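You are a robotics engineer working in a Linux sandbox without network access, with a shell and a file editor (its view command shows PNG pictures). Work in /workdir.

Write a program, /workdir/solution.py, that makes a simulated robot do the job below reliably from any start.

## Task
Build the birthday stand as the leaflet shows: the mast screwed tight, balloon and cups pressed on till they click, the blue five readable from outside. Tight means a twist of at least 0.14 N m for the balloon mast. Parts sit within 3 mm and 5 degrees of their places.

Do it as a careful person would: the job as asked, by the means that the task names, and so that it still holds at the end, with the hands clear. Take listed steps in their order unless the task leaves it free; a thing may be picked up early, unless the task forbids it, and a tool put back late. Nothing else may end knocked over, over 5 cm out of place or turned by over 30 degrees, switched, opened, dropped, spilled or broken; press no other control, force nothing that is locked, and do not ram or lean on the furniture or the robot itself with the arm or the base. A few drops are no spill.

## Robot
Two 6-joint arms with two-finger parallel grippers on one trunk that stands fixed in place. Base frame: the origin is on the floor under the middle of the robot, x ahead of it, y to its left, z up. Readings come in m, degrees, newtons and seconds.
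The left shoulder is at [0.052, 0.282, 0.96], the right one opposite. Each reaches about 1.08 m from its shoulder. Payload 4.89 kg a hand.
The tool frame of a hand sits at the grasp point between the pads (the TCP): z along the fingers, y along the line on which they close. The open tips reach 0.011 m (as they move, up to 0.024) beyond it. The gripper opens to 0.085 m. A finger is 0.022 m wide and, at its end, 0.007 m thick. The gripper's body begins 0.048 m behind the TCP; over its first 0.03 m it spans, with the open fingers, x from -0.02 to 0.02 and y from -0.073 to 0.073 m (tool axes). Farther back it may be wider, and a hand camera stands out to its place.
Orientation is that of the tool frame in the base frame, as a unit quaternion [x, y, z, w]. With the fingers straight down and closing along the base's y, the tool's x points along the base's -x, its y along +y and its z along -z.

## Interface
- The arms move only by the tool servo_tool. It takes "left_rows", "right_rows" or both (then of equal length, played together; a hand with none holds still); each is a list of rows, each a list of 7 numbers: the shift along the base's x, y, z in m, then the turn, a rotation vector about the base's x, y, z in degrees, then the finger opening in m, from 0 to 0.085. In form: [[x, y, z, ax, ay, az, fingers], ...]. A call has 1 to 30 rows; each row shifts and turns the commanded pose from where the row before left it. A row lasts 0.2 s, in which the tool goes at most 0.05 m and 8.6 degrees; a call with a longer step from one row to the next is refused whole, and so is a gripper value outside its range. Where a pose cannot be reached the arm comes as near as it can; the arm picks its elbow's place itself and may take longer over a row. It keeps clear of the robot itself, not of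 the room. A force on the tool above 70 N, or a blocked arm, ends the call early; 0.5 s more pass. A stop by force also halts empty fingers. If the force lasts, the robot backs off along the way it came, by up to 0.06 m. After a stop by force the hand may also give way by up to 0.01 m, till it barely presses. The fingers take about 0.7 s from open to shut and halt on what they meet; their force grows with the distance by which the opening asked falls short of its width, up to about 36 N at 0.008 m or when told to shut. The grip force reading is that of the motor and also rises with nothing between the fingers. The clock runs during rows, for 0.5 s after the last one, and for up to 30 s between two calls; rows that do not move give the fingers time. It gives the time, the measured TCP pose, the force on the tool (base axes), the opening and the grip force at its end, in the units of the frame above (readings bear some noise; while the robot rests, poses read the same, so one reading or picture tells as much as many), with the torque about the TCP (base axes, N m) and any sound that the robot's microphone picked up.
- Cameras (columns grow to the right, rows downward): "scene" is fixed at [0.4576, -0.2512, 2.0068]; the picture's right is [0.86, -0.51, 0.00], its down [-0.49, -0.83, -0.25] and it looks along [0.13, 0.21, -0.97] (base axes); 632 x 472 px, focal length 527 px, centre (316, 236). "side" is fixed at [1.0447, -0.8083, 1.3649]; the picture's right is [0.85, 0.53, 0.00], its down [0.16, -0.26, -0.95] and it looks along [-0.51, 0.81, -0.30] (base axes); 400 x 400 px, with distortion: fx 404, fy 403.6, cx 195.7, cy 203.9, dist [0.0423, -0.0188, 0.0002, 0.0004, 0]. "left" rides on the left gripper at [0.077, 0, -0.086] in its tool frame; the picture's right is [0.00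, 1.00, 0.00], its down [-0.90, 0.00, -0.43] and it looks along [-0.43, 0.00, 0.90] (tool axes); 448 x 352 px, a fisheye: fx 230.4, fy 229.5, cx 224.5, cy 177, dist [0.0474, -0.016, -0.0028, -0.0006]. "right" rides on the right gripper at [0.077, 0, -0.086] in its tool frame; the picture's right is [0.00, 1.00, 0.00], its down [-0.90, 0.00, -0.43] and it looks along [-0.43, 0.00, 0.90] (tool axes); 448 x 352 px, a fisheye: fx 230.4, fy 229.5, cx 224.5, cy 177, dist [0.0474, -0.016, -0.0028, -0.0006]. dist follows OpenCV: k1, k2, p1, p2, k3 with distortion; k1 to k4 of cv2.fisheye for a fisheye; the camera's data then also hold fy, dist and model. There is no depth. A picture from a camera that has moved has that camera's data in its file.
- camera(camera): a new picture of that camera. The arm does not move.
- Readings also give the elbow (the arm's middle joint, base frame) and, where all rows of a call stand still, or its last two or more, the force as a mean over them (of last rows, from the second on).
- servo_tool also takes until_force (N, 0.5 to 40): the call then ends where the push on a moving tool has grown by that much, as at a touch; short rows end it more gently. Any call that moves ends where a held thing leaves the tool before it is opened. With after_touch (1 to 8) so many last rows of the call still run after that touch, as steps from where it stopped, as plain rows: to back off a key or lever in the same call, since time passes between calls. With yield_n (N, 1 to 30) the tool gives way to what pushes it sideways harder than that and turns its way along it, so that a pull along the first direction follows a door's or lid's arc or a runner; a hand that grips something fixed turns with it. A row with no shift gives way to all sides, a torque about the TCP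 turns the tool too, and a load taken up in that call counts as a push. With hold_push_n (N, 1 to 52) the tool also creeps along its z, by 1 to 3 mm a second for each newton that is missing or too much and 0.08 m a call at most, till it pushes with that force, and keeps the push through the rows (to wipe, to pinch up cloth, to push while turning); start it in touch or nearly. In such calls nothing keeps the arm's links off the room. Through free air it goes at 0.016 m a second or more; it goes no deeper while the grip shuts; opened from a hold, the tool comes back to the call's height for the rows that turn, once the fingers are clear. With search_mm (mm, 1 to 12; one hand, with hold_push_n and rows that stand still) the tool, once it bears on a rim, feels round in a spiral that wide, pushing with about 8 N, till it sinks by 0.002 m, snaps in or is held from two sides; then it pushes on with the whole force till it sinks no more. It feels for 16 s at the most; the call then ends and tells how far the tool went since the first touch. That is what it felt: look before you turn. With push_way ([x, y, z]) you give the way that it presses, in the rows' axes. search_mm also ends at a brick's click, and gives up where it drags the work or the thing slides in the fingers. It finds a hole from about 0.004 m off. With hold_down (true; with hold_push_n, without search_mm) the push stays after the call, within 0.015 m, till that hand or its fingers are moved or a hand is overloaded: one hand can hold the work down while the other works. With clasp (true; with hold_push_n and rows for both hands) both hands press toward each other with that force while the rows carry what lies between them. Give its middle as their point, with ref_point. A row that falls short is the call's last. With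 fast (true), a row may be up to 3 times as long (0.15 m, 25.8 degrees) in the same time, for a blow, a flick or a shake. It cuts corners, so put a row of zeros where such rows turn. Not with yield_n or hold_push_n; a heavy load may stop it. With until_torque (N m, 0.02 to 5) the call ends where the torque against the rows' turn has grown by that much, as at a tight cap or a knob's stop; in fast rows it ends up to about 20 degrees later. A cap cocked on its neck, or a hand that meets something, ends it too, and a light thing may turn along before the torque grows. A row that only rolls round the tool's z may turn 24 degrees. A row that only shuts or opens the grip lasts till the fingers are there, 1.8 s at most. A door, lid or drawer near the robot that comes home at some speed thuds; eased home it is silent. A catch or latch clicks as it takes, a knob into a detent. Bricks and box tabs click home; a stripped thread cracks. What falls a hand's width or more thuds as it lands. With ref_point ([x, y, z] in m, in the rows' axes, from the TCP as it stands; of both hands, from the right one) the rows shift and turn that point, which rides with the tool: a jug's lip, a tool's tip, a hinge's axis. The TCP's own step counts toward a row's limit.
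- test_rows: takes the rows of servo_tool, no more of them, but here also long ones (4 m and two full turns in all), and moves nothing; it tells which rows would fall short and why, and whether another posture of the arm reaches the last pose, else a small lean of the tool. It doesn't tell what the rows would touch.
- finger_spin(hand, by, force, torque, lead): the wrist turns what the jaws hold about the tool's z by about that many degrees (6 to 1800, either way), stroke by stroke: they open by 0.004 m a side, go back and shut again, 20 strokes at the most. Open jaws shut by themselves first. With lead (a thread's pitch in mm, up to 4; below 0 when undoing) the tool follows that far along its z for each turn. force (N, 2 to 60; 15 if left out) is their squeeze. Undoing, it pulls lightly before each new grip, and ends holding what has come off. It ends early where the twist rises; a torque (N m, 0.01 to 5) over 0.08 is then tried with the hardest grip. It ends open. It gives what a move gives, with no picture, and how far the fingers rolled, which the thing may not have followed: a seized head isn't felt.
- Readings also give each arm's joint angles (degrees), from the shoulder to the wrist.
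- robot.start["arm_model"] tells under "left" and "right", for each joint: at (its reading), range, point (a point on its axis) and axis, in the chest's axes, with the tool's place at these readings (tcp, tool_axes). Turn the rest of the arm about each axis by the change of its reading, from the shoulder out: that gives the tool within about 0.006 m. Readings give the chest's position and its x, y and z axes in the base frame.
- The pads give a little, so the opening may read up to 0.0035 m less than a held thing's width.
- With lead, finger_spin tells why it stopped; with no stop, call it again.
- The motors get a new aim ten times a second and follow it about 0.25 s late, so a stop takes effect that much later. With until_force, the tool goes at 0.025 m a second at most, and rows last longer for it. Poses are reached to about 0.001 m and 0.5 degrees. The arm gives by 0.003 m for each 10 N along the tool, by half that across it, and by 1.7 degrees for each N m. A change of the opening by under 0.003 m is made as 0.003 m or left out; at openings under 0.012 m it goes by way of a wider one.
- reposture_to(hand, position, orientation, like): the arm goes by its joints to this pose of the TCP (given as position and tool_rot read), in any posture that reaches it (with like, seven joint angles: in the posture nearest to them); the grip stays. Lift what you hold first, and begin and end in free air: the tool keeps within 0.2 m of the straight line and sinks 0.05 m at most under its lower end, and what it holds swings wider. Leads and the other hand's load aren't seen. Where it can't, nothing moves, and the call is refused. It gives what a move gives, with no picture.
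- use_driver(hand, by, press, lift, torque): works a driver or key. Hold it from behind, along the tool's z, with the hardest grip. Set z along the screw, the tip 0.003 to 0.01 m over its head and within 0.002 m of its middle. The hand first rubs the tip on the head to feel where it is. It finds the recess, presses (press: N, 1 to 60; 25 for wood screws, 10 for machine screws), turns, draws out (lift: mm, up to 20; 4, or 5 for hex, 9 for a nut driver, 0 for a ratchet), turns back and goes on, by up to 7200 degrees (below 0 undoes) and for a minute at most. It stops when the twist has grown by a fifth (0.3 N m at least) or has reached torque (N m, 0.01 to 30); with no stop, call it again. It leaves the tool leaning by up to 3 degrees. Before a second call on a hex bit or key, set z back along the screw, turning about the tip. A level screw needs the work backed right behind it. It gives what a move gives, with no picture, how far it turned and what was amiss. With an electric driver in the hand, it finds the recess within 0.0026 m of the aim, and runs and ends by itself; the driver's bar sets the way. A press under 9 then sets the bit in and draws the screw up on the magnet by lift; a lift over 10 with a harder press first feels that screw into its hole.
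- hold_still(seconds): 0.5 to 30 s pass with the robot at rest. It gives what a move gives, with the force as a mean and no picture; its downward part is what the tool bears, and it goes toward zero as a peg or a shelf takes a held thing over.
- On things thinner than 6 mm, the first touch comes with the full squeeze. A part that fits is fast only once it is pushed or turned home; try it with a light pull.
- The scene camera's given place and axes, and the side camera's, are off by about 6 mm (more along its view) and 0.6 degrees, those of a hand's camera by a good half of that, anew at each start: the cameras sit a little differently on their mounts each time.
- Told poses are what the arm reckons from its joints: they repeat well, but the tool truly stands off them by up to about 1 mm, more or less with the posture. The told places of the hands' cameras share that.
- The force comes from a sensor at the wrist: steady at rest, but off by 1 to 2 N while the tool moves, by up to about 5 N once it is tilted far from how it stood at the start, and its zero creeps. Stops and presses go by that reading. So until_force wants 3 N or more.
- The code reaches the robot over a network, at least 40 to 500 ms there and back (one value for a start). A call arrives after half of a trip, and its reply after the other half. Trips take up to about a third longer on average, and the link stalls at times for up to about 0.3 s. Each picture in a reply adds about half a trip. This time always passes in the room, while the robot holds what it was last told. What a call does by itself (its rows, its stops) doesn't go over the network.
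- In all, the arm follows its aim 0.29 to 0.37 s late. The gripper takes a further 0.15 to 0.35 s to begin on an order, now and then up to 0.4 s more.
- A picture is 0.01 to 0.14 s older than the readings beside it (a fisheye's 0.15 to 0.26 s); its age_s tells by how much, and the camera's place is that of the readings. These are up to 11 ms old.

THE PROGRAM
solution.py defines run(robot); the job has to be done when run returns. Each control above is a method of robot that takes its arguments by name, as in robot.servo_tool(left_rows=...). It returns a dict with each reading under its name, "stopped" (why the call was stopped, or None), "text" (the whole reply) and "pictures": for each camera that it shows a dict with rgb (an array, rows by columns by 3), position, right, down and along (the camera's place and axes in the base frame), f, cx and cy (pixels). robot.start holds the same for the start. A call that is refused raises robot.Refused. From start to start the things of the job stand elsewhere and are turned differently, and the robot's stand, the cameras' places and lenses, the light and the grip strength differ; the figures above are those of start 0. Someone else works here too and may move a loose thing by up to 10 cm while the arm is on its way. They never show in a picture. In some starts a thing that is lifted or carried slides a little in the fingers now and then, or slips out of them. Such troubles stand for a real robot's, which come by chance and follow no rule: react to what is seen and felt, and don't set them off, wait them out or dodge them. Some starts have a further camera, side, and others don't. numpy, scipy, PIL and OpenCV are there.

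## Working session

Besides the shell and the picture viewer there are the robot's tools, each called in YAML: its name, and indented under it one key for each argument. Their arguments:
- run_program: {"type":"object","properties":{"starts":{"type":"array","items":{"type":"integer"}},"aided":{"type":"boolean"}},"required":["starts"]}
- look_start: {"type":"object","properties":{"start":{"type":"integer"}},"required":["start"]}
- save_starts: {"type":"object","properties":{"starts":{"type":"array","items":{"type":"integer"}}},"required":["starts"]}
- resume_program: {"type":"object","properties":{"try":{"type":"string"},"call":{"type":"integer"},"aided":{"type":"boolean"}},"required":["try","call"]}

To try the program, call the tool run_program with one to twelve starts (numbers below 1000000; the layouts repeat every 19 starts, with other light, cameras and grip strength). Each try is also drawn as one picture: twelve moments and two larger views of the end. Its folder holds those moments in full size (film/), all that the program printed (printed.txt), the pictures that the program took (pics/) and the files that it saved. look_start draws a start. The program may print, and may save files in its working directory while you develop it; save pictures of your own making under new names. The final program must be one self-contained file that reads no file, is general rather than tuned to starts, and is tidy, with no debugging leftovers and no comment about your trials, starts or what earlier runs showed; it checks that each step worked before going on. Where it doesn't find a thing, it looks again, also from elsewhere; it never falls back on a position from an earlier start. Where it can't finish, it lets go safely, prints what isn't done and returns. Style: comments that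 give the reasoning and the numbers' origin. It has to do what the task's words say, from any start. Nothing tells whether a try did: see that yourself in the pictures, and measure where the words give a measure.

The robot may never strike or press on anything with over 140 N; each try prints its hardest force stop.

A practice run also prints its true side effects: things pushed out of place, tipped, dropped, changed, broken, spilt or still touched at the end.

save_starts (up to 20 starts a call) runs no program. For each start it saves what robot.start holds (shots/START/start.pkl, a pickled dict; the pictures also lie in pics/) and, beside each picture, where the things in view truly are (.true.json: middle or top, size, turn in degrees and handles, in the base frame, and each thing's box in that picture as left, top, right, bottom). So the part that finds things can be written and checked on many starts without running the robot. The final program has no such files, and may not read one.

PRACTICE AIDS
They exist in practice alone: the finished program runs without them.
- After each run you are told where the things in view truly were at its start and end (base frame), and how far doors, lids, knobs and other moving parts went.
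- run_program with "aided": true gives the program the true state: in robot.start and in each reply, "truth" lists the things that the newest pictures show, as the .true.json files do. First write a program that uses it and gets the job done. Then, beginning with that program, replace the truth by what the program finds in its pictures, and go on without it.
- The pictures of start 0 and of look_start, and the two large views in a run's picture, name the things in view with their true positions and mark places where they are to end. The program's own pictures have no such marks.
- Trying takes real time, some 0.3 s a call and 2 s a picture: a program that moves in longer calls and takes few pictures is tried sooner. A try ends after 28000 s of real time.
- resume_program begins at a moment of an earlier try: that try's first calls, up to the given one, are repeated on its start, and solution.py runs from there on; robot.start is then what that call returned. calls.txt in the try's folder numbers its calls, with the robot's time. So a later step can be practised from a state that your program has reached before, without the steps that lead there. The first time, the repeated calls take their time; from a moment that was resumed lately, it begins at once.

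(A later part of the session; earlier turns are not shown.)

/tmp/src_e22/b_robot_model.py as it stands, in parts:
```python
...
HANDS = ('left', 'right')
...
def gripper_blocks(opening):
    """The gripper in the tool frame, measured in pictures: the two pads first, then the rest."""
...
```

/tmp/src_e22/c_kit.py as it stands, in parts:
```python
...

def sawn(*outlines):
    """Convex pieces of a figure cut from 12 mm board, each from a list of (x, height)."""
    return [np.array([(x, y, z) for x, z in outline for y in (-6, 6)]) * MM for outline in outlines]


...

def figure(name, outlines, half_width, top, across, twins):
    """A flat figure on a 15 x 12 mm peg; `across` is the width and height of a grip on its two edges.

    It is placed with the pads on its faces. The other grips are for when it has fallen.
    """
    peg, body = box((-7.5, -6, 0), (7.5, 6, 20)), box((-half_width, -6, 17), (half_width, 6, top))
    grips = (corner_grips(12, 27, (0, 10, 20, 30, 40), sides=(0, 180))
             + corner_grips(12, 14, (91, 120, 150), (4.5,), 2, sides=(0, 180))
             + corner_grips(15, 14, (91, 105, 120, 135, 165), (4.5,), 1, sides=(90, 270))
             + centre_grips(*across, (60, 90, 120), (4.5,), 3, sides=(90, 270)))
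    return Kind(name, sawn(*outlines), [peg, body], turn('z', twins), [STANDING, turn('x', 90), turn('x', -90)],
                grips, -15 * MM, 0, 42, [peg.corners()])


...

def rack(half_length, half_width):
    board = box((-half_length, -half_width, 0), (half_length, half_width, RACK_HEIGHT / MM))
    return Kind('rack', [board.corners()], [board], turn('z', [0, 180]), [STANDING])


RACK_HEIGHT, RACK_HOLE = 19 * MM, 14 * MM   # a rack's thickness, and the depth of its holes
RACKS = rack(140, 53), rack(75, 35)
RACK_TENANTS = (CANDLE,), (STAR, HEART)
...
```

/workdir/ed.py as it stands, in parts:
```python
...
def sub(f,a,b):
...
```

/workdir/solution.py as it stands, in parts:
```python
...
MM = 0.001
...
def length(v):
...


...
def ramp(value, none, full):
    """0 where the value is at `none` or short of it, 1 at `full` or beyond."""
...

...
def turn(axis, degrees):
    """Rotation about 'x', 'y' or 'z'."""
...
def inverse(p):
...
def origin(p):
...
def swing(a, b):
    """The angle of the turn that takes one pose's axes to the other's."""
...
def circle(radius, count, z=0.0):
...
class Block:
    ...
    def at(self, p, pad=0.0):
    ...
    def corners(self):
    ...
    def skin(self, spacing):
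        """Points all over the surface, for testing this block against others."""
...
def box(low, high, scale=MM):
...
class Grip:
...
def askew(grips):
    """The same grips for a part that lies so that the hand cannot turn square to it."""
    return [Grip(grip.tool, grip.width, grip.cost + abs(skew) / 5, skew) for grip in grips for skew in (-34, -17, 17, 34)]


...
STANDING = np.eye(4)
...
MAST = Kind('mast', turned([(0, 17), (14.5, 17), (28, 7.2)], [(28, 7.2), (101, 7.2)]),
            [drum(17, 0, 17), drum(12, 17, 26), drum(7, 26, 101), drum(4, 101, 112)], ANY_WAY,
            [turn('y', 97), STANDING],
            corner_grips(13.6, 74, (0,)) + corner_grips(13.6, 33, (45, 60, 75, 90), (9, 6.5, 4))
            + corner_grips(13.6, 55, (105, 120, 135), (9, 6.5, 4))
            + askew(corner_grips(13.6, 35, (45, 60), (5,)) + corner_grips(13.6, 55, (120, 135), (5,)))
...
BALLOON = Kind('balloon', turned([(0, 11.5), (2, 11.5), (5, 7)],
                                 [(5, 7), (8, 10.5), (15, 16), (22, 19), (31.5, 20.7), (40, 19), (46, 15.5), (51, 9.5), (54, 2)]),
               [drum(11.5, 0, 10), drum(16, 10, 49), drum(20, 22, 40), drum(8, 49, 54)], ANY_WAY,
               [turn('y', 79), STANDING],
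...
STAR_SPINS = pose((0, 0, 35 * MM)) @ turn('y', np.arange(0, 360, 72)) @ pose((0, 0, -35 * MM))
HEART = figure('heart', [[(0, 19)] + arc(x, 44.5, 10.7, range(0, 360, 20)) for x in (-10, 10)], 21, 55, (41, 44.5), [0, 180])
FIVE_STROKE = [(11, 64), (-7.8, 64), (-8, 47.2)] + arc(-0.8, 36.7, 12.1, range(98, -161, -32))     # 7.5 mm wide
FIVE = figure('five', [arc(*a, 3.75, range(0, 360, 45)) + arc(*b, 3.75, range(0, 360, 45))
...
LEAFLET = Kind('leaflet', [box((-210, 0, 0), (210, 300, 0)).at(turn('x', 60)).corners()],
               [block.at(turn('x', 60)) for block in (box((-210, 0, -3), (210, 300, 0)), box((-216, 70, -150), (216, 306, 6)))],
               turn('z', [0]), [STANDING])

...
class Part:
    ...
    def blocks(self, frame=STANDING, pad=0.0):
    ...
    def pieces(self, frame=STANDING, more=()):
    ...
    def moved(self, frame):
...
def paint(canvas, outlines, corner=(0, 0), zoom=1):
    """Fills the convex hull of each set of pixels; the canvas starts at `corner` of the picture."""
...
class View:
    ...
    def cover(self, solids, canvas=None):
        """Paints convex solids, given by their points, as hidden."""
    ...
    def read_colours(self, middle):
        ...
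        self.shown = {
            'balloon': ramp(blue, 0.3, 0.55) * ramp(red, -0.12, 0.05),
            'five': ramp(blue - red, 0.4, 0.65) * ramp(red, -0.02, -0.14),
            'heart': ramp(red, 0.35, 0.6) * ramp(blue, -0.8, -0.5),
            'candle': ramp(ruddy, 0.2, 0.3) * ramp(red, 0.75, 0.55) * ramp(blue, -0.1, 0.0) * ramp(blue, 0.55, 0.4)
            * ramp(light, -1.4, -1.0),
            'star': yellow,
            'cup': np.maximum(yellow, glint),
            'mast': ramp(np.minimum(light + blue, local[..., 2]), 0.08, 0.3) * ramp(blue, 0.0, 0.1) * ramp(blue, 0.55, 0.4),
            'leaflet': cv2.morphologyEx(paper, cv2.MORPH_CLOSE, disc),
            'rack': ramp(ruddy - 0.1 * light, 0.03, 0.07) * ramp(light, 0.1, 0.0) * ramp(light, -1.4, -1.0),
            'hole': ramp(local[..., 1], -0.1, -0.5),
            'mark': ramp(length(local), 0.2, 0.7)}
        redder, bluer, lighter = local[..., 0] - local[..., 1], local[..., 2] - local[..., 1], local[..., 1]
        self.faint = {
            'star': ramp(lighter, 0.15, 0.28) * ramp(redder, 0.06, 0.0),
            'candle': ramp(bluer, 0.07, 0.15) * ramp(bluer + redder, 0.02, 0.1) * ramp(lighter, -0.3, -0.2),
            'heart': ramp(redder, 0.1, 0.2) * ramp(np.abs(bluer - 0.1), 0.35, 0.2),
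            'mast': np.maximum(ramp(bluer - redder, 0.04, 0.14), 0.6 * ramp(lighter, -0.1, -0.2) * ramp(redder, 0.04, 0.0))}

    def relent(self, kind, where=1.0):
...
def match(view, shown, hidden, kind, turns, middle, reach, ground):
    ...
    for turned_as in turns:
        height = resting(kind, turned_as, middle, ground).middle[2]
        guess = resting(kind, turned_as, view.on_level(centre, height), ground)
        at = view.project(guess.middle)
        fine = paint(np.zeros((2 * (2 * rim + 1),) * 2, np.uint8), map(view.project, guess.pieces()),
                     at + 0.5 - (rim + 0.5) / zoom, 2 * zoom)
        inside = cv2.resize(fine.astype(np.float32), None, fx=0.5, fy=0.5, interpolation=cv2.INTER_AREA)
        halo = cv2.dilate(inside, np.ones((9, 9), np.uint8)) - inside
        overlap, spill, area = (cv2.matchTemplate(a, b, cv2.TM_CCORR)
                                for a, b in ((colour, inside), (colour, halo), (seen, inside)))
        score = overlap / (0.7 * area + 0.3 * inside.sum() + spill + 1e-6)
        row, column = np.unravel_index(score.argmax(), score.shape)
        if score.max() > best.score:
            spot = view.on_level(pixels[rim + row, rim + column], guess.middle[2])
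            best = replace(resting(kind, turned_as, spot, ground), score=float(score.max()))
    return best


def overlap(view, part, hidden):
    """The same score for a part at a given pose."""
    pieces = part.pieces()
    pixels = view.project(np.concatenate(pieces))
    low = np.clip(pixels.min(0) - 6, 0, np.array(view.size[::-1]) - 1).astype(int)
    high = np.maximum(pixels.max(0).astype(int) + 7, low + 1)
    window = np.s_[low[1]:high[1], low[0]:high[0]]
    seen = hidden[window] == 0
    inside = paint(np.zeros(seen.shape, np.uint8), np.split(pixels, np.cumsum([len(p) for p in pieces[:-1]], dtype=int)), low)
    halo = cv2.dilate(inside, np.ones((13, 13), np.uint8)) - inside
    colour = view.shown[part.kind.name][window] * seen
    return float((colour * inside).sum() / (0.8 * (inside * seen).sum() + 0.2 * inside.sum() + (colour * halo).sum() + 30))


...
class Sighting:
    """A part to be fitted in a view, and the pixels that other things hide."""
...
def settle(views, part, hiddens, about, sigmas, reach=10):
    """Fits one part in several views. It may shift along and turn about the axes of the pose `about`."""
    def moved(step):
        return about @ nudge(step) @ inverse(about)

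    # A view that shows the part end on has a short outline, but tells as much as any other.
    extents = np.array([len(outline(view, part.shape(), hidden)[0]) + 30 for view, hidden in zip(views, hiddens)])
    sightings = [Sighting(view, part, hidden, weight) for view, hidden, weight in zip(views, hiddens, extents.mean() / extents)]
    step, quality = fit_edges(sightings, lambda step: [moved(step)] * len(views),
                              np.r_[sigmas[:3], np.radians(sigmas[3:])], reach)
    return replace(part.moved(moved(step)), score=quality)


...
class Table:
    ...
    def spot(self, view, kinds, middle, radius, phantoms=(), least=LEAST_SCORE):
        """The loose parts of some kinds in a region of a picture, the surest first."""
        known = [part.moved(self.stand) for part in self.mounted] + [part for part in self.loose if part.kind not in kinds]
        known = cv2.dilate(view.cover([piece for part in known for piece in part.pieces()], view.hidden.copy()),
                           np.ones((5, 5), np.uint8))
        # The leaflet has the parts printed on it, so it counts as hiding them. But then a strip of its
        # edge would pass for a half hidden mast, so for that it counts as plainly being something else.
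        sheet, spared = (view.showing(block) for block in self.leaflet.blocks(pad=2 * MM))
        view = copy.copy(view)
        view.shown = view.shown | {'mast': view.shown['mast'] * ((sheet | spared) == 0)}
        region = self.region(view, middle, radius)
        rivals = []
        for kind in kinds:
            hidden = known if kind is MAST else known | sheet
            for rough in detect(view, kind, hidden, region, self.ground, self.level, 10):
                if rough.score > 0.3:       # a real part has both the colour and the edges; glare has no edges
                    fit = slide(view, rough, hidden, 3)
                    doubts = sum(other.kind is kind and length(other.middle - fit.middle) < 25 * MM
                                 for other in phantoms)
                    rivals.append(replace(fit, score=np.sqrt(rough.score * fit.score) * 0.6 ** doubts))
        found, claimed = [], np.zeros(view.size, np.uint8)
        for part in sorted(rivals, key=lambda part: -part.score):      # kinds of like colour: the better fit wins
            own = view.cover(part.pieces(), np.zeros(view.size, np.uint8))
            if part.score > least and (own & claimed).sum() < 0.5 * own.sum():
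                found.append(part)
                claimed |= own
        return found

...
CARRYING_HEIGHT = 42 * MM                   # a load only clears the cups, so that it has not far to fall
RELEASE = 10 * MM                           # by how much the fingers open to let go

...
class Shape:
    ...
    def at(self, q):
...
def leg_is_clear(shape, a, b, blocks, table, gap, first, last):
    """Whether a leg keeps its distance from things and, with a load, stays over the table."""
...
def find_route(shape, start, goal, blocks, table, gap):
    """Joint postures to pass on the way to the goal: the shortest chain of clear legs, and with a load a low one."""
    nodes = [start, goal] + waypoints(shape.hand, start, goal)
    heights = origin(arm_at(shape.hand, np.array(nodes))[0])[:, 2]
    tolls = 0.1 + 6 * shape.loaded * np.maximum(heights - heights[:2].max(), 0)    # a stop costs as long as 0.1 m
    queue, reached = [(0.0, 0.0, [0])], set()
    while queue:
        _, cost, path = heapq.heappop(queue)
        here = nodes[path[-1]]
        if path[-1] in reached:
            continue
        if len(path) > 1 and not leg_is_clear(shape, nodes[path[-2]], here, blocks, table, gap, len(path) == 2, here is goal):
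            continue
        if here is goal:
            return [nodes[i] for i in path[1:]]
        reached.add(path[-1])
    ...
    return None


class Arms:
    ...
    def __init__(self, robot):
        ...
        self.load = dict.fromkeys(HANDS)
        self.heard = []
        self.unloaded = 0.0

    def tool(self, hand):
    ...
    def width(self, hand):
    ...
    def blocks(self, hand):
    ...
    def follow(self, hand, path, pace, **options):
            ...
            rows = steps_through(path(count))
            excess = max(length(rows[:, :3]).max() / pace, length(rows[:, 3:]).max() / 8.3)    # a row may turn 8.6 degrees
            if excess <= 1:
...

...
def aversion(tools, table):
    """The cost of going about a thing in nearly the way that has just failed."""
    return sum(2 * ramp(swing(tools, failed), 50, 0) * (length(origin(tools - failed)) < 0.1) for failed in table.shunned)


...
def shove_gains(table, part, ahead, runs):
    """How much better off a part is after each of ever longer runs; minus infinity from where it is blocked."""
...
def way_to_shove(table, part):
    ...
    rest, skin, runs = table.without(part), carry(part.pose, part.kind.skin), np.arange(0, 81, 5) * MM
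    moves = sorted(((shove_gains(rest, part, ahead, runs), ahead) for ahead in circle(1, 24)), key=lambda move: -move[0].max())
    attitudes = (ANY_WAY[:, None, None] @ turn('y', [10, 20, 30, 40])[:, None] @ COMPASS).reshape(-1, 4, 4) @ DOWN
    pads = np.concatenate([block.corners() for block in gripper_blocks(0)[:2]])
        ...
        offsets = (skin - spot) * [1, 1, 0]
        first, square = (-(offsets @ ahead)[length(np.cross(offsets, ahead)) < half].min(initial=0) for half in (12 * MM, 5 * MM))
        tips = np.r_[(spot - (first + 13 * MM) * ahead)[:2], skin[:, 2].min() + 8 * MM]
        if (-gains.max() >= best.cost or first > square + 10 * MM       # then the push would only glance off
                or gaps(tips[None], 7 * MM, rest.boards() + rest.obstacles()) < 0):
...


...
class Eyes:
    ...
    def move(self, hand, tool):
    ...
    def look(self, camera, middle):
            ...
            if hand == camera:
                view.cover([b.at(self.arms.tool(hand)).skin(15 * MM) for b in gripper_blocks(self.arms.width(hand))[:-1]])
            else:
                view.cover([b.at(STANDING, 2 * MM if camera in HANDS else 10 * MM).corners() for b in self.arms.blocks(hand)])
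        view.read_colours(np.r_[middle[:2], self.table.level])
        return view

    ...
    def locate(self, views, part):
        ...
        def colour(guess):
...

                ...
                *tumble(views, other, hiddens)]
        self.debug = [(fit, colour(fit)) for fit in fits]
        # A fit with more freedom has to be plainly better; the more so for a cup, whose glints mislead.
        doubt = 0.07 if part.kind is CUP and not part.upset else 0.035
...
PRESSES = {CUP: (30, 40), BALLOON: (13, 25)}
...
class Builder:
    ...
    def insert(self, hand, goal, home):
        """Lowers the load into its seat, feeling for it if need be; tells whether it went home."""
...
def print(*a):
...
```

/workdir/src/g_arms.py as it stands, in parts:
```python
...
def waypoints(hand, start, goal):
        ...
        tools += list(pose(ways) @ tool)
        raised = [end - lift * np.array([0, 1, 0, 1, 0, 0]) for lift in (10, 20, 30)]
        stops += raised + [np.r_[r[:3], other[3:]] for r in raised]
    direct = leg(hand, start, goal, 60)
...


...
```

```bash
cd /workdir && cat src/j_build.py
```

```text
# ---------------------------------------------------------------------------------------------
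# Building
# ---------------------------------------------------------------------------------------------

TABLE_GUESS = 0.96                          # the arms' own mounting height, until the table is measured
TOUCH = 4                                   # N; the force reading wanders by 1 to 2 N while the tool moves
SEATING = 8                                 # N; slides a peg down a hole's chamfer without dragging the stand
# N: first in the grip, then if need be under the fingertips. Cups click at 14 to 27 N, the balloon at about 7.
PRESSES = {CUP: (30, 40), BALLOON: (13, 25)}
STIFFNESS = 2500                            # N/m, of arm and servo together when pressing down
PROUD = 2.2 * MM                            # a part felt to be no further than this off its height is home
TIP_GIVE = 1.2 * MM                         # shut fingertips that rest on a thing seem this much shorter
THREAD_LENGTH = 6 * MM                      # how far over its place the mast may rest on the start of its thread
THREAD_PITCH = 1.25                         # mm, the usual one for an 8 mm stud
# N m for each turn and a half; the mast is home after three. All are over the 0.14 asked for, and under
# the 0.17 to 0.2 at which the pads slip round the mast and walk the stand across the table.
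TWISTS = (0.17, 0.17, 0.17, 0.16, 0.16)
DOWNWARD = [0, 0, -1]
EMPTY = 4 * MM                              # shut fingers that read less hold nothing
SQUEEZE = 3 * MM                            # room waived in a tight spot, about the error of a close view
ATTEMPTS = 20                               # for any one step
ATTEMPTS_PER_HOLD = 3                       # after these the part is put down and taken anew


class Builder:
    def __init__(self, robot):
        self.arms, self.table = Arms(robot), Table(TABLE_GUESS)
        self.eyes = Eyes(self.arms, self.table)
        self.undone = leaflet_steps()
        self.hand = None                    # the one that last set a part in its seat
        self.felt_home = False              # whether that part then clicked, went all the way in or came tight
        self.tries_with_hold = 0
        self.squeezing = False              # whether the last attempt in a tight spot was to squeeze in

    def wanted(self):
        return collections.Counter(goal.kind for goal in self.undone if goal not in self.table.mounted)

    def holder(self):
        return next((hand for hand in HANDS if self.arms.load[hand]), None)

    def persist(self, action, *arguments):
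        self.table.shunned = []
        for _ in range(ATTEMPTS):
            try:
                return action(*arguments)
            except Setback as setback:
                print(f'Trying again: {setback}.')
                self.table.shunned += [self.arms.tool(hand) for hand in HANDS]
                self.table.leeway = 0.0
                self.check_loads()
        raise Setback('too many attempts have failed')

    def check_loads(self):
        """Forgets a load that is no longer between the fingers."""
        for hand in HANDS:
            if self.arms.load[hand]:
                self.arms.rest(hand)
                if self.arms.width(hand) < EMPTY:
                    self.arms.load[hand] = None

    def get_bearings(self):
        self.eyes.survey(self.wanted())
        self.eyes.calibrate()

    # Taking a part

    def choose(self, goal):
        """The loose part that is best brought to a place next, and the way to take it."""
        table, kind = self.table, goal.kind
        self.eyes.survey(self.wanted(), kind)
        self.eyes.sweep(kind, self.wanted())
        if not table.of_kind(kind):
            table.phantoms.clear()          # one of them may have been the part after all
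            raise Setback(f'no {kind.name} is to be seen')
        # A part that has landed on the stand is in the way of the others, so it goes first.
        parts = [part for part in table.of_kind(kind) if table.on_stand(part.middle)] or table.of_kind(kind)
        plans = [(part, plan_taking(table, part, goal)) for part in parts]
        return min(plans, key=lambda plan: min(plan[1].cost, 99) + 4 * (1 - plan[0].score))

    def plan(self, part, goal, hand):
        """The way to take a part, with the hand that is near it if that can be done."""
        def first_feasible():
            way = plan_taking(self.table, part, goal, [hand])
            return way if way.cost < np.inf else plan_taking(self.table, part, goal, [OTHER[hand]])

        way = first_feasible()
        if way.cost == np.inf:              # in a tight spot, squeezing in and pushing it out are tried by turns
            self.table.leeway, self.squeezing = SQUEEZE, not self.squeezing
            way = first_feasible()
            if way.cost == np.inf or not self.squeezing:
                self.shove(part)
                raise Setback(f'the {part.kind.name} had to be pushed into the open')
        return way

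    def approach(self, goal):
        """Measures a part from the side and from where the hand sets out to grip it; gives it and the way."""
        arms, eyes, table = self.arms, self.eyes, self.table
        part, way = self.choose(goal)
        hand, line = (way.hand, way.tool[:3, 1]) if way.cost < np.inf else (HANDS[int(part.middle[1] < 0)], None)
        views = [eyes.look_across(hand, part.middle, line, part)]
        part = eyes.confirm(views[0], part, self.wanted())
        if part.upset or plan_taking(table, part, goal).cost == np.inf:     # one view may mistake how it lies
            views.append(eyes.look_across(hand, part.middle, np.cross(UP, views[0].sight(part.middle)), part))
            part = eyes.locate(views, part)
        for _ in range(3):
            planned = self.plan(part, goal, hand)
            hand, line = planned.hand, planned.tool[:3, 1]
            # Between the pads the fingers centre the part, so what matters most is seen along their line.
            if all(abs(dot(unit(view.sight(part.middle) * [1, 1, 0]), unit(line * [1, 1, 0]))) < 0.7 for view in views):
                views.append(eyes.look_across(hand, part.middle, line, part))
            eyes.park([OTHER[hand]])
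            arms.set_fingers(hand, planned.opening)
            eyes.move(hand, backed(planned.tool, BACK_OFF))
            views.append(eyes.look(hand, part.middle))
            part = eyes.locate(views, part)
            way = way_to_take(table, part, hand, planned.grip, planned.tool)
            if way.cost < np.inf and swing(way.tool, planned.tool) < 25 and length(origin(way.tool - planned.tool)) < 0.02:
                return part, way
        raise Setback(f'no clear way to take the {part.kind.name}')

    def take(self, goal):
        arms, table = self.arms, self.table
        part, way = self.approach(goal)
        self.grasp(way, part)
        table.loose.remove(part)
        table.emptied.append(part.middle)
        table.leeway, self.squeezing, self.tries_with_hold = 0.0, False, 0
        if part.sunk:
            self.ease_out(way, part)
        upright = part.pose[2, 2] > 0.9     # then it may stand in a hole, and comes out along its axis
        if not arms.line(way.hand, pose(LIFT * (z_axis(part.pose) if upright else UP)) @ way.tool, 8 * MM):
            raise Setback(f'lifting the {part.kind.name} was stopped: {arms.reading["stopped"]}')
        return way.hand

    def ease_out(self, way, part):
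        """Wiggles a gripped part most of the way out of its hole.

        A peg that binds takes the light rack up with it. That shows as about 2 N of weight, against
        up to 1 N of drift in the reading, and the rack drops back when the fingers open.
        """
        arms, hand = self.arms, way.hand
        rise = pose(np.linspace(0, part.sunk - 3 * MM, 25)[:, None] * UP) @ turn('z', np.sin(np.arange(25) * np.pi / 2))
        for _ in range(3):
            before = arms.bearing(hand)
            arms.play(hand, steps_through(part.pose @ rise @ inverse(part.pose) @ way.tool))
            if before - arms.bearing(hand) < 1.3:
                return
            arms.set_fingers(hand, way.opening)
            arms.line(hand, way.tool, 3 * MM)
            arms.set_fingers(hand, 0.0)

    def shove(self, part):
        """Pushes a part that lies too close to something to where it can be gripped."""
        way, shift = way_to_shove(self.table, part)
        arms, hand = self.arms, self.feasible(way, f'get at the {part.kind.name}').hand
        self.come_over(way)
        self.touch_down(hand, way.tool)     # the tips have to skim the ground, or they wedge on top of a thin part
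        if origin(arms.tool(hand) - way.tool)[2] < 2 * MM:
            arms.shift(hand, 2 * MM * UP)
            arms.shift(hand, shift, 3 * MM, until_force=TOUCH)
        arms.shift(hand, LIFT * UP)

    def come_over(self, way):
        """Brings the shut fingertips over the pose at which they are to press."""
        self.eyes.park([OTHER[way.hand]])
        self.arms.set_fingers(way.hand, 0.0)
        self.eyes.move(way.hand, raised(way.tool, LIFT))
        self.arms.unloaded = self.arms.bearing(way.hand)

    @staticmethod
    def feasible(way, deed):
        if way.cost == np.inf:
            raise Setback(f'no clear way to {deed}')
        return way

    def grasp(self, way, part):
        """Goes straight in, shuts, and checks by the width that the part is held as planned."""
        arms, hand = self.arms, way.hand
        arms.set_fingers(hand, way.opening)
        arms.line(hand, backed(way.tool, BACK_OFF - 10 * MM))
        arms.line(hand, way.tool, 5 * MM, until_force=TOUCH + 2)
        if length(origin(arms.tool(hand)) - origin(way.tool)) < 3 * MM:
            arms.set_fingers(hand, 0.0)
            held, excess = inverse(arms.tool(hand)) @ way.tool @ inverse(way.grip.tool), arms.width(hand) - way.grip.width
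            if part.kind is CUP:            # its ends look much alike, but differ in width
                other_end = sum(CUP_ENDS) - 2 * way.grip.width
                if abs(excess - other_end) < abs(excess):
                    held, excess = held @ CUP_REVERSED, excess - other_end
            if abs(excess) < 3 * MM:
                arms.load[hand] = Part(part.kind, held)
                return
            arms.set_fingers(hand, way.opening)
        arms.line(hand, backed(way.tool, BACK_OFF))
        raise Setback(f'the grip on the {part.kind.name} missed')

    def let_go(self, hand):
        """Opens a little and draws back along the fingers."""
        self.arms.load[hand] = None
        self.arms.set_fingers(hand, self.arms.width(hand) + RELEASE)
        self.arms.line(hand, backed(self.arms.tool(hand), BACK_OFF), 12 * MM)

    def put_down(self, hand):
        """Lays the load at a free spot or, if there is no way to one, right below the hand."""
        way = way_to_put_down(self.table, hand, self.arms.load[hand], self.arms.width(hand))
        if way.cost < np.inf:
            with contextlib.suppress(NoRoute):
                self.eyes.park([OTHER[hand]])
                self.eyes.move(hand, raised(way.tool, LIFT))
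        self.arms.shift(hand, -0.3 * UP, 3 * MM, until_force=TOUCH)
        self.let_go(hand)

    def hand_over(self, giver, goal):
        arms, eyes = self.arms, self.eyes
        meeting = plan_hand_over(self.table, goal, giver, arms.load[giver], arms.width(giver))
        if meeting is None:
            self.put_down(giver)
            raise Setback(f'the {goal.kind.name} has to be taken anew')
        give, take = meeting
        before = give.tool @ arms.load[giver].pose
        eyes.move(giver, give.tool)
        arms.set_fingers(take.hand, take.opening)
        eyes.move(take.hand, backed(take.tool, BACK_OFF))
        eyes.measure_load(giver, [eyes.look(hand, origin(self.table.stand)) for hand in HANDS])
        part = arms.load[giver].moved(arms.tool(giver))
        take.tool = part.pose @ inverse(before) @ take.tool
        self.grasp(take, part)
        self.let_go(giver)
        return take.hand

    # Setting it home

    def aim(self, hand, goal):
        """Hovers by the seat and measures the part against the stand; gives the tool's pose at home."""
        arms, eyes, table = self.arms, self.eyes, self.table
        way, refound = way_to_place(table, goal, hand, arms.load[hand].pose, arms.width(hand)), False
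        for _ in range(4):
            before = self.feasible(way, f'place the {goal.kind.name}').tool
            eyes.park([OTHER[hand]])
            eyes.move(hand, hovering(before, goal.kind))
            trusted = eyes.sight_seat(hand, goal) or refound
            if not trusted:
                eyes.refind_stand(OTHER[hand])
                refound = True
            way = way_to_place(table, goal, hand, arms.load[hand].pose, arms.width(hand), before)
            if trusted and way.cost < np.inf and length(origin(way.tool - before)) < 12 * MM:
                if arms.hinders(hand, np.array([way.tool, backed(way.tool, BACK_OFF)])):
                    eyes.park([OTHER[hand]])
                return way.tool
        raise Setback(f'the {goal.kind.name} and its seat do not keep still')

    def push(self, hand, force, **options):
        """Presses straight down with a force, then takes the push off again; gives the tool's pose under it."""
        arms = self.arms
        arms.rest(hand, 4, hold_push_n=force, push_way=DOWNWARD, **options)
        pressed = arms.tool(hand)
        for _ in range(5):
            excess = arms.force(hand)[2] - arms.unloaded
            if excess < 2.5:
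                break
            arms.play(hand, [[0, 0, excess / STIFFNESS, 0, 0, 0]])
        return pressed

    def touch_down(self, hand, tool):
        """Comes straight down to a little below a pose; tells whether it met something on the way."""
        way = origin(tool - self.arms.tool(hand))[2] - 6 * MM
        return not self.arms.shift(hand, way * UP, 2 * MM, until_force=TOUCH)

    def insert(self, hand, goal, home):
        """Lowers the load into its seat, feeling for it if need be; tells whether it went home."""
        arms, kind, depth = self.arms, goal.kind, goal.kind.entry - goal.kind.seat
        # Until it is this far in, a part would topple if let go of or pressed hard. A cup meets the ribs
        # of its hole at 3.7 mm; the others go further under a light push.
        safe = depth - (2.5 if kind is CUP else 4) * MM

        def short():
            if arms.width(hand) < EMPTY:
                raise Setback(f'the {kind.name} has slipped out')
            return origin(arms.tool(hand) - home)[2]

        arms.line(hand, raised(home, depth + HOVER / 2))
        arms.line(hand, raised(home, depth + 5 * MM), 8 * MM)
        arms.heard.clear()
        arms.unloaded = arms.force(hand)[2]                 # the reading's zero depends on how the tool is turned
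        self.touch_down(hand, home)
        touched, before = short(), np.inf
        while (THREAD_LENGTH if kind is MAST else PROUD) < short() < before - MM:       # for as long as it sinks
            before = short()
            self.push(hand, SEATING)
        if kind is CUP and touched - short() > 2 * MM:      # the slide from rim to ribs tells more than the height
            safe += 1.5 * MM
        if short() > safe:
            self.push(hand, SEATING, search_mm=3.5)
            off = origin(home - arms.tool(hand)) * [1, 1, 0]
            if short() > safe:
                arms.shift(hand, HOVER * UP)
                raise Setback(f'the {kind.name} did not find its seat')
            if short() > depth / 2 and length(off) > 1.5 * MM:      # the search has overshot and cocked it
                arms.shift(hand, off - MM * unit(off), MM, until_force=TOUCH)
        if kind is MAST:
            return self.screw(hand, goal)
        if kind in PRESSES:
            if not arms.clicked():
                self.push(hand, PRESSES[kind][0])
            return arms.clicked()
        if short() > PROUD:
            self.touch_down(hand, home)
        return short() < PROUD

    def screw(self, hand, goal):
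        """Spins the mast down; tells whether the twist at the wrist then reached one of those asked for."""
        arms, grip = self.arms, MAST.grips[0]
        self.eyes.park([OTHER[hand]])
        if not arms.load[hand] or tilt(arms.tool(hand)) > 1.5:              # the hand has to be in line with it
            way = way_to_place(self.table.without(goal), goal, hand, inverse(grip.tool), grip.width, arms.tool(hand))
            arms.set_fingers(hand, grip.width + RELEASE)
            arms.line(hand, self.feasible(way, 'turn the mast').tool, 3 * MM, until_force=TOUCH + 2)
        for twist in TWISTS:
            reply = arms.call('finger_spin', hand=hand, by=540, force=40, torque=twist, lead=THREAD_PITCH)
            arms.order[hand] = arms.width(hand)
            if 'torque asked for' in (reply['stopped'] or ''):
                return True
        return False

    def place(self, goal):
        arms, table = self.arms, self.table
        self.tries_with_hold += 1
        if self.holder() and self.tries_with_hold > ATTEMPTS_PER_HOLD:
            self.put_down(self.holder())
        hand = self.holder() or self.take(goal)
        if way_to_place(table, goal, hand, arms.load[hand].pose, arms.width(hand)).cost == np.inf:
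            hand = self.hand_over(hand, goal)
        self.hand, self.felt_home = hand, self.insert(hand, goal, self.aim(hand, goal))
        table.mounted.append(goal)
        self.let_go(hand)

    # Making sure

    def press_on(self, goal, looks_home):
        """Presses on a part with the shut fingertips; gives by how much it then is off its height."""
        arms, kind = self.arms, goal.kind
        ways = [way_to_press(self.table, goal, hand) for hand in (self.hand, OTHER[self.hand])]
        way = ways[int(ways[0].cost == np.inf)]
        if way.cost == np.inf and kind not in (MAST, *PRESSES):     # what only drops into its hole can be left to the eye
            return 0.0 if looks_home else np.inf
        self.feasible(way, f'press on the {kind.name}')
        hand = self.hand = way.hand
        self.come_over(way)
        off = np.inf
        if self.touch_down(hand, way.tool):
            # At a steady pace, the force does not overshoot when the part suddenly gives.
            arms.shift(hand, -30 * MM * UP, 2 * MM, until_force=PRESSES[kind][1] if kind in PRESSES else SEATING)
            off = abs(origin(arms.tool(hand) - way.tool)[2] + TIP_GIVE)
        arms.line(hand, raised(way.tool, BACK_OFF))
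        return off

    def secure(self, goal):
        """Checks a part that has been let go of by eye and, in any doubt, by pressing on it."""
        eyes, table, kind = self.eyes, self.table, goal.kind
        looks_home = eyes.inspect(self.hand, goal)
        if not (looks_home and self.felt_home):
            off = self.press_on(goal, looks_home)
            if kind is MAST and off < THREAD_LENGTH and (off > PROUD or not self.felt_home):
                self.felt_home = self.screw(self.hand, goal)
                self.let_go(self.hand)
                raise Setback('the mast was not yet tight')
            if off > PROUD:
                table.mounted.remove(goal)
                raise Setback(f'the {kind.name} is not home')
        eyes.park([OTHER[self.hand]])
        if kind is FIVE and eyes.seen_reversed(self.hand, goal):
            table.mounted.remove(goal)
            table.loose.append(Part(kind, table.stand @ goal.pose @ turn('z', 180)))
            raise Setback('the five faces inward')

    def mount(self, goal):
        if goal not in self.table.mounted:
            self.place(goal)
        self.secure(goal)

    def build(self):
        self.persist(self.get_bearings)
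        while self.undone:
            self.persist(self.mount, self.undone[0])
            del self.undone[0]

    def stand_clear(self):
        """Sets down whatever is still held and takes both hands away."""
        while self.holder():
            self.put_down(self.holder())
        self.eyes.park()


def run(robot):
    builder = Builder(robot)
    for stage in (builder.build, lambda: builder.persist(builder.stand_clear)):
        try:
            stage()
        except Setback as setback:
            print(f'Giving up: {setback}.')
    undone = ', '.join(goal.kind.name for goal in builder.undone)
    print(f'Not done: {undone}.' if undone else 'The birthday stand is built.')
```

```bash
cd /workdir; cat ed.py; awk 'length > 120 {print FILENAME": "FNR": "length}' src/*.py; python3 -m pyflakes --version; python3 -m pylint --version; python3 -m flake8 --version
```

```text
import os
def sub(f,a,b):
    f=f if os.path.exists(f) else [os.path.join('/workdir/src',x) for x in sorted(os.listdir('/workdir/src')) if x.startswith(f+'_')][0]
    s=open(f).read(); assert s.count(a)==1,(f,a[:60],s.count(a)); open(f,'w').write(s.replace(a,b))
def between(f,a,b,new):
    f=f if os.path.exists(f) else [os.path.join('/workdir/src',x) for x in sorted(os.listdir('/workdir/src')) if x.startswith(f+'_')][0]
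    s=open(f).read(); assert s.count(a)==1,(f,a[:60],s.count(a)); i=s.index(a); j=len(s) if b is None else s.index(b,i+1); open(f,'w').write(s[:i]+new+s[j:])
src/c_kit.py: 65: 122
src/c_kit.py: 132: 130
src/c_kit.py: 154: 125
src/c_kit.py: 171: 128
src/d_view.py: 137: 124
src/d_view.py: 147: 124
src/e_find.py: 88: 126
src/e_find.py: 91: 123
src/e_find.py: 244: 128
src/e_find.py: 260: 121
src/f_table.py: 166: 123
src/g_arms.py: 119: 126
src/g_arms.py: 194: 123
src/h_plan.py: 60: 122
src/h_plan.py: 147: 127
src/h_plan.py: 154: 130
src/i_eyes.py: 38: 122
src/i_eyes.py: 40: 126
src/j_build.py: 119: 123
src/j_build.py: 186: 122
src/j_build.py: 345: 122
python3.13: No module named pyflakes
python3.13: No module named pylint
python3.13: No module named flake8
```

```bash
cd /workdir && cp -r src /tmp/src_e22b && cat > /tmp/e23.py <<'EOF'
import sys; sys.path.insert(0,'/workdir')
from ed import *
import re
# --- local names that shadowed functions
p='/workdir/src/b_robot_model.py'; s=open(p).read(); s=re.sub(r'\bswing\b(?! on 57)','pan',s); open(p,'w').write(s)
sub('e',"""        overlap, spill, area = (cv2.matchTemplate(a, b, cv2.TM_CCORR)
                                for a, b in ((colour, inside), (colour, halo), (seen, inside)))
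        score = overlap / (""","""        shared, spill, area = (cv2.matchTemplate(a, b, cv2.TM_CCORR)
                               for a, b in ((colour, inside), (colour, halo), (seen, inside)))
        score = shared / (""")
# --- long lines
sub('c',"""    return [Grip(grip.tool, grip.width, grip.cost + abs(skew) / 5, skew) for grip in grips for skew in (-34, -17, 17, 34)]""",
"""    return [replace(grip, cost=grip.cost + abs(skew) / 5, skew=skew) for grip in grips for skew in (-34, -17, 17, 34)]""")
sub('c',"""                                 [(5, 7), (8, 10.5), (15, 16), (22, 19), (31.5, 20.7), (40, 19), (46, 15.5), (51, 9.5), (54, 2)]),""",
"""                                 [(5, 7), (8, 10.5), (15, 16), (22, 19), (31.5, 20.7), (40, 19), (46, 15.5), (51, 9.5),
                                  (54, 2)]),""")
sub('c',"""for x in (-10, 10)], 21, 55, (41, 44.5), [0, 180])""","""for x in (-10, 10)],
               21, 55, (41, 44.5), [0, 180])""")
sub('c',"""               [block.at(turn('x', 60)) for block in (box((-210, 0, -3), (210, 300, 0)), box((-216, 70, -150), (216, 306, 6)))],
""","""               [box((-210, 0, -3), (210, 300, 0)).at(turn('x', 60)),
                box((-216, 70, -150), (216, 306, 6)).at(turn('x', 60))],
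""")
sub('d',"""            'mast': ramp(np.minimum(light + blue, local[..., 2]), 0.08, 0.3) * ramp(blue, 0.0, 0.1) * ramp(blue, 0.55, 0.4),""",
"""            'mast': ramp(np.minimum(light + blue, local[..., 2]), 0.08, 0.3)
            * ramp(blue, 0.0, 0.1) * ramp(blue, 0.55, 0.4),""")
sub('d',"""            'mast': np.maximum(ramp(bluer - redder, 0.04, 0.14), 0.6 * ramp(lighter, -0.1, -0.2) * ramp(redder, 0.04, 0.0))}""",
"""            'mast': np.maximum(ramp(bluer - redder, 0.04, 0.14),
                               0.6 * ramp(lighter, -0.1, -0.2) * ramp(redder, 0.04, 0.0))}""")
sub('e',"""    inside = paint(np.zeros(seen.shape, np.uint8), np.split(pixels, np.cumsum([len(p) for p in pieces[:-1]], dtype=int)), low)
""","""    outlines = np.split(pixels, np.cumsum([len(piece) for piece in pieces[:-1]], dtype=int))
    inside = paint(np.zeros(seen.shape, np.uint8), outlines, low)
""")
sub('e',"""    return float((colour * inside).sum() / (0.8 * (inside * seen).sum() + 0.2 * inside.sum() + (colour * halo).sum() + 30))""",
"""    union = 0.8 * (inside * seen).sum() + 0.2 * inside.sum() + (colour * halo).sum()
    return float((colour * inside).sum() / (union + 30))    # a few pixels alone are no evidence""")
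sub('e',"""    sightings = [Sighting(view, part, hidden, weight) for view, hidden, weight in zip(views, hiddens, extents.mean() / extents)]""",
"""    sightings = [Sighting(view, part, hidden, extents.mean() / extent)
                 for view, hidden, extent in zip(views, hiddens, extents)]""")
sub('e',"""\"\"\"Fits of a part that may lie or lean in any way: it climbs by colour from scattered turns, then fits edges.\"\"\"""",
"""\"\"\"Fits of a part that may lie or lean in any way: by colour from scattered turns, then by its edges.\"\"\"""")
sub('f',"""        known = [part.moved(self.stand) for part in self.mounted] + [part for part in self.loose if part.kind not in kinds]
""","""        known = [part.moved(self.stand) for part in self.mounted]
        known += [part for part in self.loose if part.kind not in kinds]
""")
sub('g',"""        if len(path) > 1 and not leg_is_clear(shape, nodes[path[-2]], here, blocks, table, gap, len(path) == 2, here is goal):
""","""        if len(path) > 1 and not leg_is_clear(shape, nodes[path[-2]], here, blocks, table, gap,
                                              first=len(path) == 2, last=here is goal):
""")
sub('g',"""length(rows[:, 3:]).max() / 8.3)    # a row may turn 8.6 degrees""","""length(rows[:, 3:]).max() / ROW_TURN)""")
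sub('g',"""RELEASE = 10 * MM  ""","""ROW_TURN = 8.3                              # a row may turn 8.6 degrees
RELEASE = 10 * MM  """)
sub('g',"""        self.heard = []
        self.unloaded = 0.0
""","""        self.heard = []
        self.unloaded = 0.0                 # the upward force read just before the present touch
""")
sub('h',"""    return sum(2 * ramp(swing(tools, failed), 50, 0) * (length(origin(tools - failed)) < 0.1) for failed in table.shunned)""",
"""    return sum(2 * ramp(swing(tools, failed), 50, 0) * (length(origin(tools - failed)) < 0.1)
               for failed in table.shunned)""")
sub('h',"""    moves = sorted(((shove_gains(rest, part, ahead, runs), ahead) for ahead in circle(1, 24)), key=lambda move: -move[0].max())
""","""    moves = [(shove_gains(rest, part, ahead, runs), ahead) for ahead in circle(1, 24)]
    moves.sort(key=lambda move: -move[0].max())
""")
sub('h',"""        first, square = (-(offsets @ ahead)[length(np.cross(offsets, ahead)) < half].min(initial=0) for half in (12 * MM, 5 * MM))
""","""        first, square = (-(offsets @ ahead)[length(np.cross(offsets, ahead)) < half].min(initial=0)
                         for half in (12 * MM, 5 * MM))     # how far it sticks out toward the tips, and their middle
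""")
sub('i',"""                view.cover([b.at(self.arms.tool(hand)).skin(15 * MM) for b in gripper_blocks(self.arms.width(hand))[:-1]])
            else:
                view.cover([b.at(STANDING, 2 * MM if camera in HANDS else 10 * MM).corners() for b in self.arms.blocks(hand)])
""","""                blocks = gripper_blocks(self.arms.width(hand))[:-1]         # all but the camera itself
                view.cover([block.at(self.arms.tool(hand)).skin(15 * MM) for block in blocks])
            else:
                pad = 2 * MM if camera in HANDS else 10 * MM
                view.cover([block.at(STANDING, pad).corners() for block in self.arms.blocks(hand)])
""")
sub('i',"""        self.debug = [(fit, colour(fit)) for fit in fits]
""","")
sub('j',"""            if way.cost < np.inf and swing(way.tool, planned.tool) < 25 and length(origin(way.tool - planned.tool)) < 0.02:
""","""            if (way.cost < np.inf and swing(way.tool, planned.tool) < 25
                    and length(origin(way.tool - planned.tool)) < 20 * MM):
""")
sub('j',"""            held, excess = inverse(arms.tool(hand)) @ way.tool @ inverse(way.grip.tool), arms.width(hand) - way.grip.width
""","""            held = inverse(arms.tool(hand)) @ way.tool @ inverse(way.grip.tool)
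            excess = arms.width(hand) - way.grip.width
""")
sub('j',"""        if way.cost == np.inf and kind not in (MAST, *PRESSES):     # what only drops into its hole can be left to the eye
""","""        if way.cost == np.inf and kind not in (MAST, *PRESSES):     # what only drops in can be left to the eye
""")
# --- a fit without data is one more reason to look again
sub('j',"""            except Setback as setback:
                print(f'Trying again""","""            except (Setback, ValueError, cv2.error) as setback:     # a fully hidden thing leaves a fit without data
                print(f'Trying again""")
EOF
python3 /tmp/e23.py && ./build.sh && awk 'length > 120 {print FILENAME": "FNR": "length}' src/*.py; git diff --no-index --stat /tmp/src_e22b src | tail -12; grep -n "pan" src/b_robot_model.py
cat > /tmp/unused.py <<'EOF'
import ast,re,collections
s=open('/workdir/solution.py').read(); t=ast.parse(s)
loads=collections.Counter()
for n in ast.walk(t):
    if isinstance(n,ast.Name) and isinstance(n.ctx,ast.Load): loads[n.id]+=1
    if isinstance(n,ast.Attribute) and isinstance(n.ctx,ast.Load): loads[n.attr]+=1
    if isinstance(n,ast.keyword) and n.arg: pass
defs=[]
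for n in ast.walk(t):
    if isinstance(n,(ast.FunctionDef,ast.ClassDef)): defs.append((n.name,n.lineno))
    if isinstance(n,ast.Name) and isinstance(n.ctx,ast.Store): defs.append((n.id,n.lineno))
    if isinstance(n,ast.Attribute) and isinstance(n.ctx,ast.Store): defs.append((n.attr,n.lineno))
    if isinstance(n,(ast.Import,ast.ImportFrom)):
        for a in n.names: defs.append((a.asname or a.name,n.lineno))
print('unused:',[(d,l) for d,l in defs if not loads[d] and not d.startswith('_')])
top={n.name for n in t.body if isinstance(n,ast.FunctionDef)}
for f in ast.walk(t):
    if isinstance(f,ast.FunctionDef):
        st={n.id for n in ast.walk(f) if isinstance(n,ast.Name) and isinstance(n.ctx,ast.Store)}|{a.arg for a in f.args.args}
        ld={n.id for n in ast.walk(f) if isinstance(n,ast.Name) and isinstance(n.ctx,ast.Load)}
        if st&top: print('shadow',f.name,st&top)
        if st-ld-{'_','self'}: print('unused local',f.name,st-ld-{'_','self'})
EOF
python3 /tmp/unused.py
```

```text
src/e_find.py: 263: 121
29:    pan = np.arctan2(wrist[..., 1], wrist[..., 0]) - side * np.arcsin(np.minimum(SIDE_STEP / spread, 1))
30:    outward = np.stack([np.cos(pan), np.sin(pan), 0 * pan], -1)
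41:    q = np.degrees(np.stack([side * pan, shoulder, elbow, bend, lean, roll], -1))
48:    pan, shoulder, elbow, bend, lean, roll = np.moveaxis(q, -1, 0)[..., None]
49:    outward = np.cos(pan) * np.array([1, 0, 0]) + side * np.sin(pan) * np.array([0, 1, 0])
unused: [('run', 2361)]
shadow sawn {'outline'}
shadow waypoints {'raised'}
shadow ground {'rack'}
shadow boards {'rack'}bash: git: command not found
```

```bash
cd /workdir && sed -n 263p src/e_find.py && cat > /tmp/e23b.py <<'EOF'
import sys; sys.path.insert(0,'/workdir')
from ed import *
sub('c',"""def sawn(*outlines):""","""def sawn(*contours):""")
sub('c',"""for x, z in outline for y in (-6, 6)]) * MM for outline in outlines]""","""for x, z in contour for y in (-6, 6)]) * MM for contour in contours]""")
sub('c',"""def figure(name, outlines,""","""def figure(name, contours,""")
sub('c',"""sawn(*outlines), [peg""","""sawn(*contours), [peg""")
sub('c',"""def rack(half_length""","""def rack_kind(half_length""")
sub('c',"""RACKS = rack(140, 53), rack(75, 35)""","""RACKS = rack_kind(140, 53), rack_kind(75, 35)""")
sub('g',"""        raised = [end - lift * np.array([0, 1, 0, 1, 0, 0]) for lift in (10, 20, 30)]
        stops += raised + [np.r_[r[:3], other[3:]] for r in raised]""","""        lifted = [end - lift * np.array([0, 1, 0, 1, 0, 0]) for lift in (10, 20, 30)]
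        stops += lifted + [np.r_[q[:3], other[3:]] for q in lifted]""")
EOF
python3 /tmp/e23b.py; grep -n "^$" src/c_kit.py | head -3; head -5 src/c_kit.py; tail -3 src/b_robot_model.py
```

```text
        return sum(overlap(view, Part(kind, frame @ pose(-kind.middle)), hidden) for view, hidden in zip(views, hiddens))
1:
6:
8:

# ---------------------------------------------------------------------------------------------
# The kit. Sizes are in mm, measured in close pictures; each part's frame has its origin at the
# foot and z up the part as it stands when mounted.
# ---------------------------------------------------------------------------------------------
    coarse = coarse[gaps(coarse[:, None], 0, blocks) > -MM]
    return np.r_[fine, coarse], np.r_[np.zeros(len(fine)), np.full(len(coarse), 3 * MM)]
```

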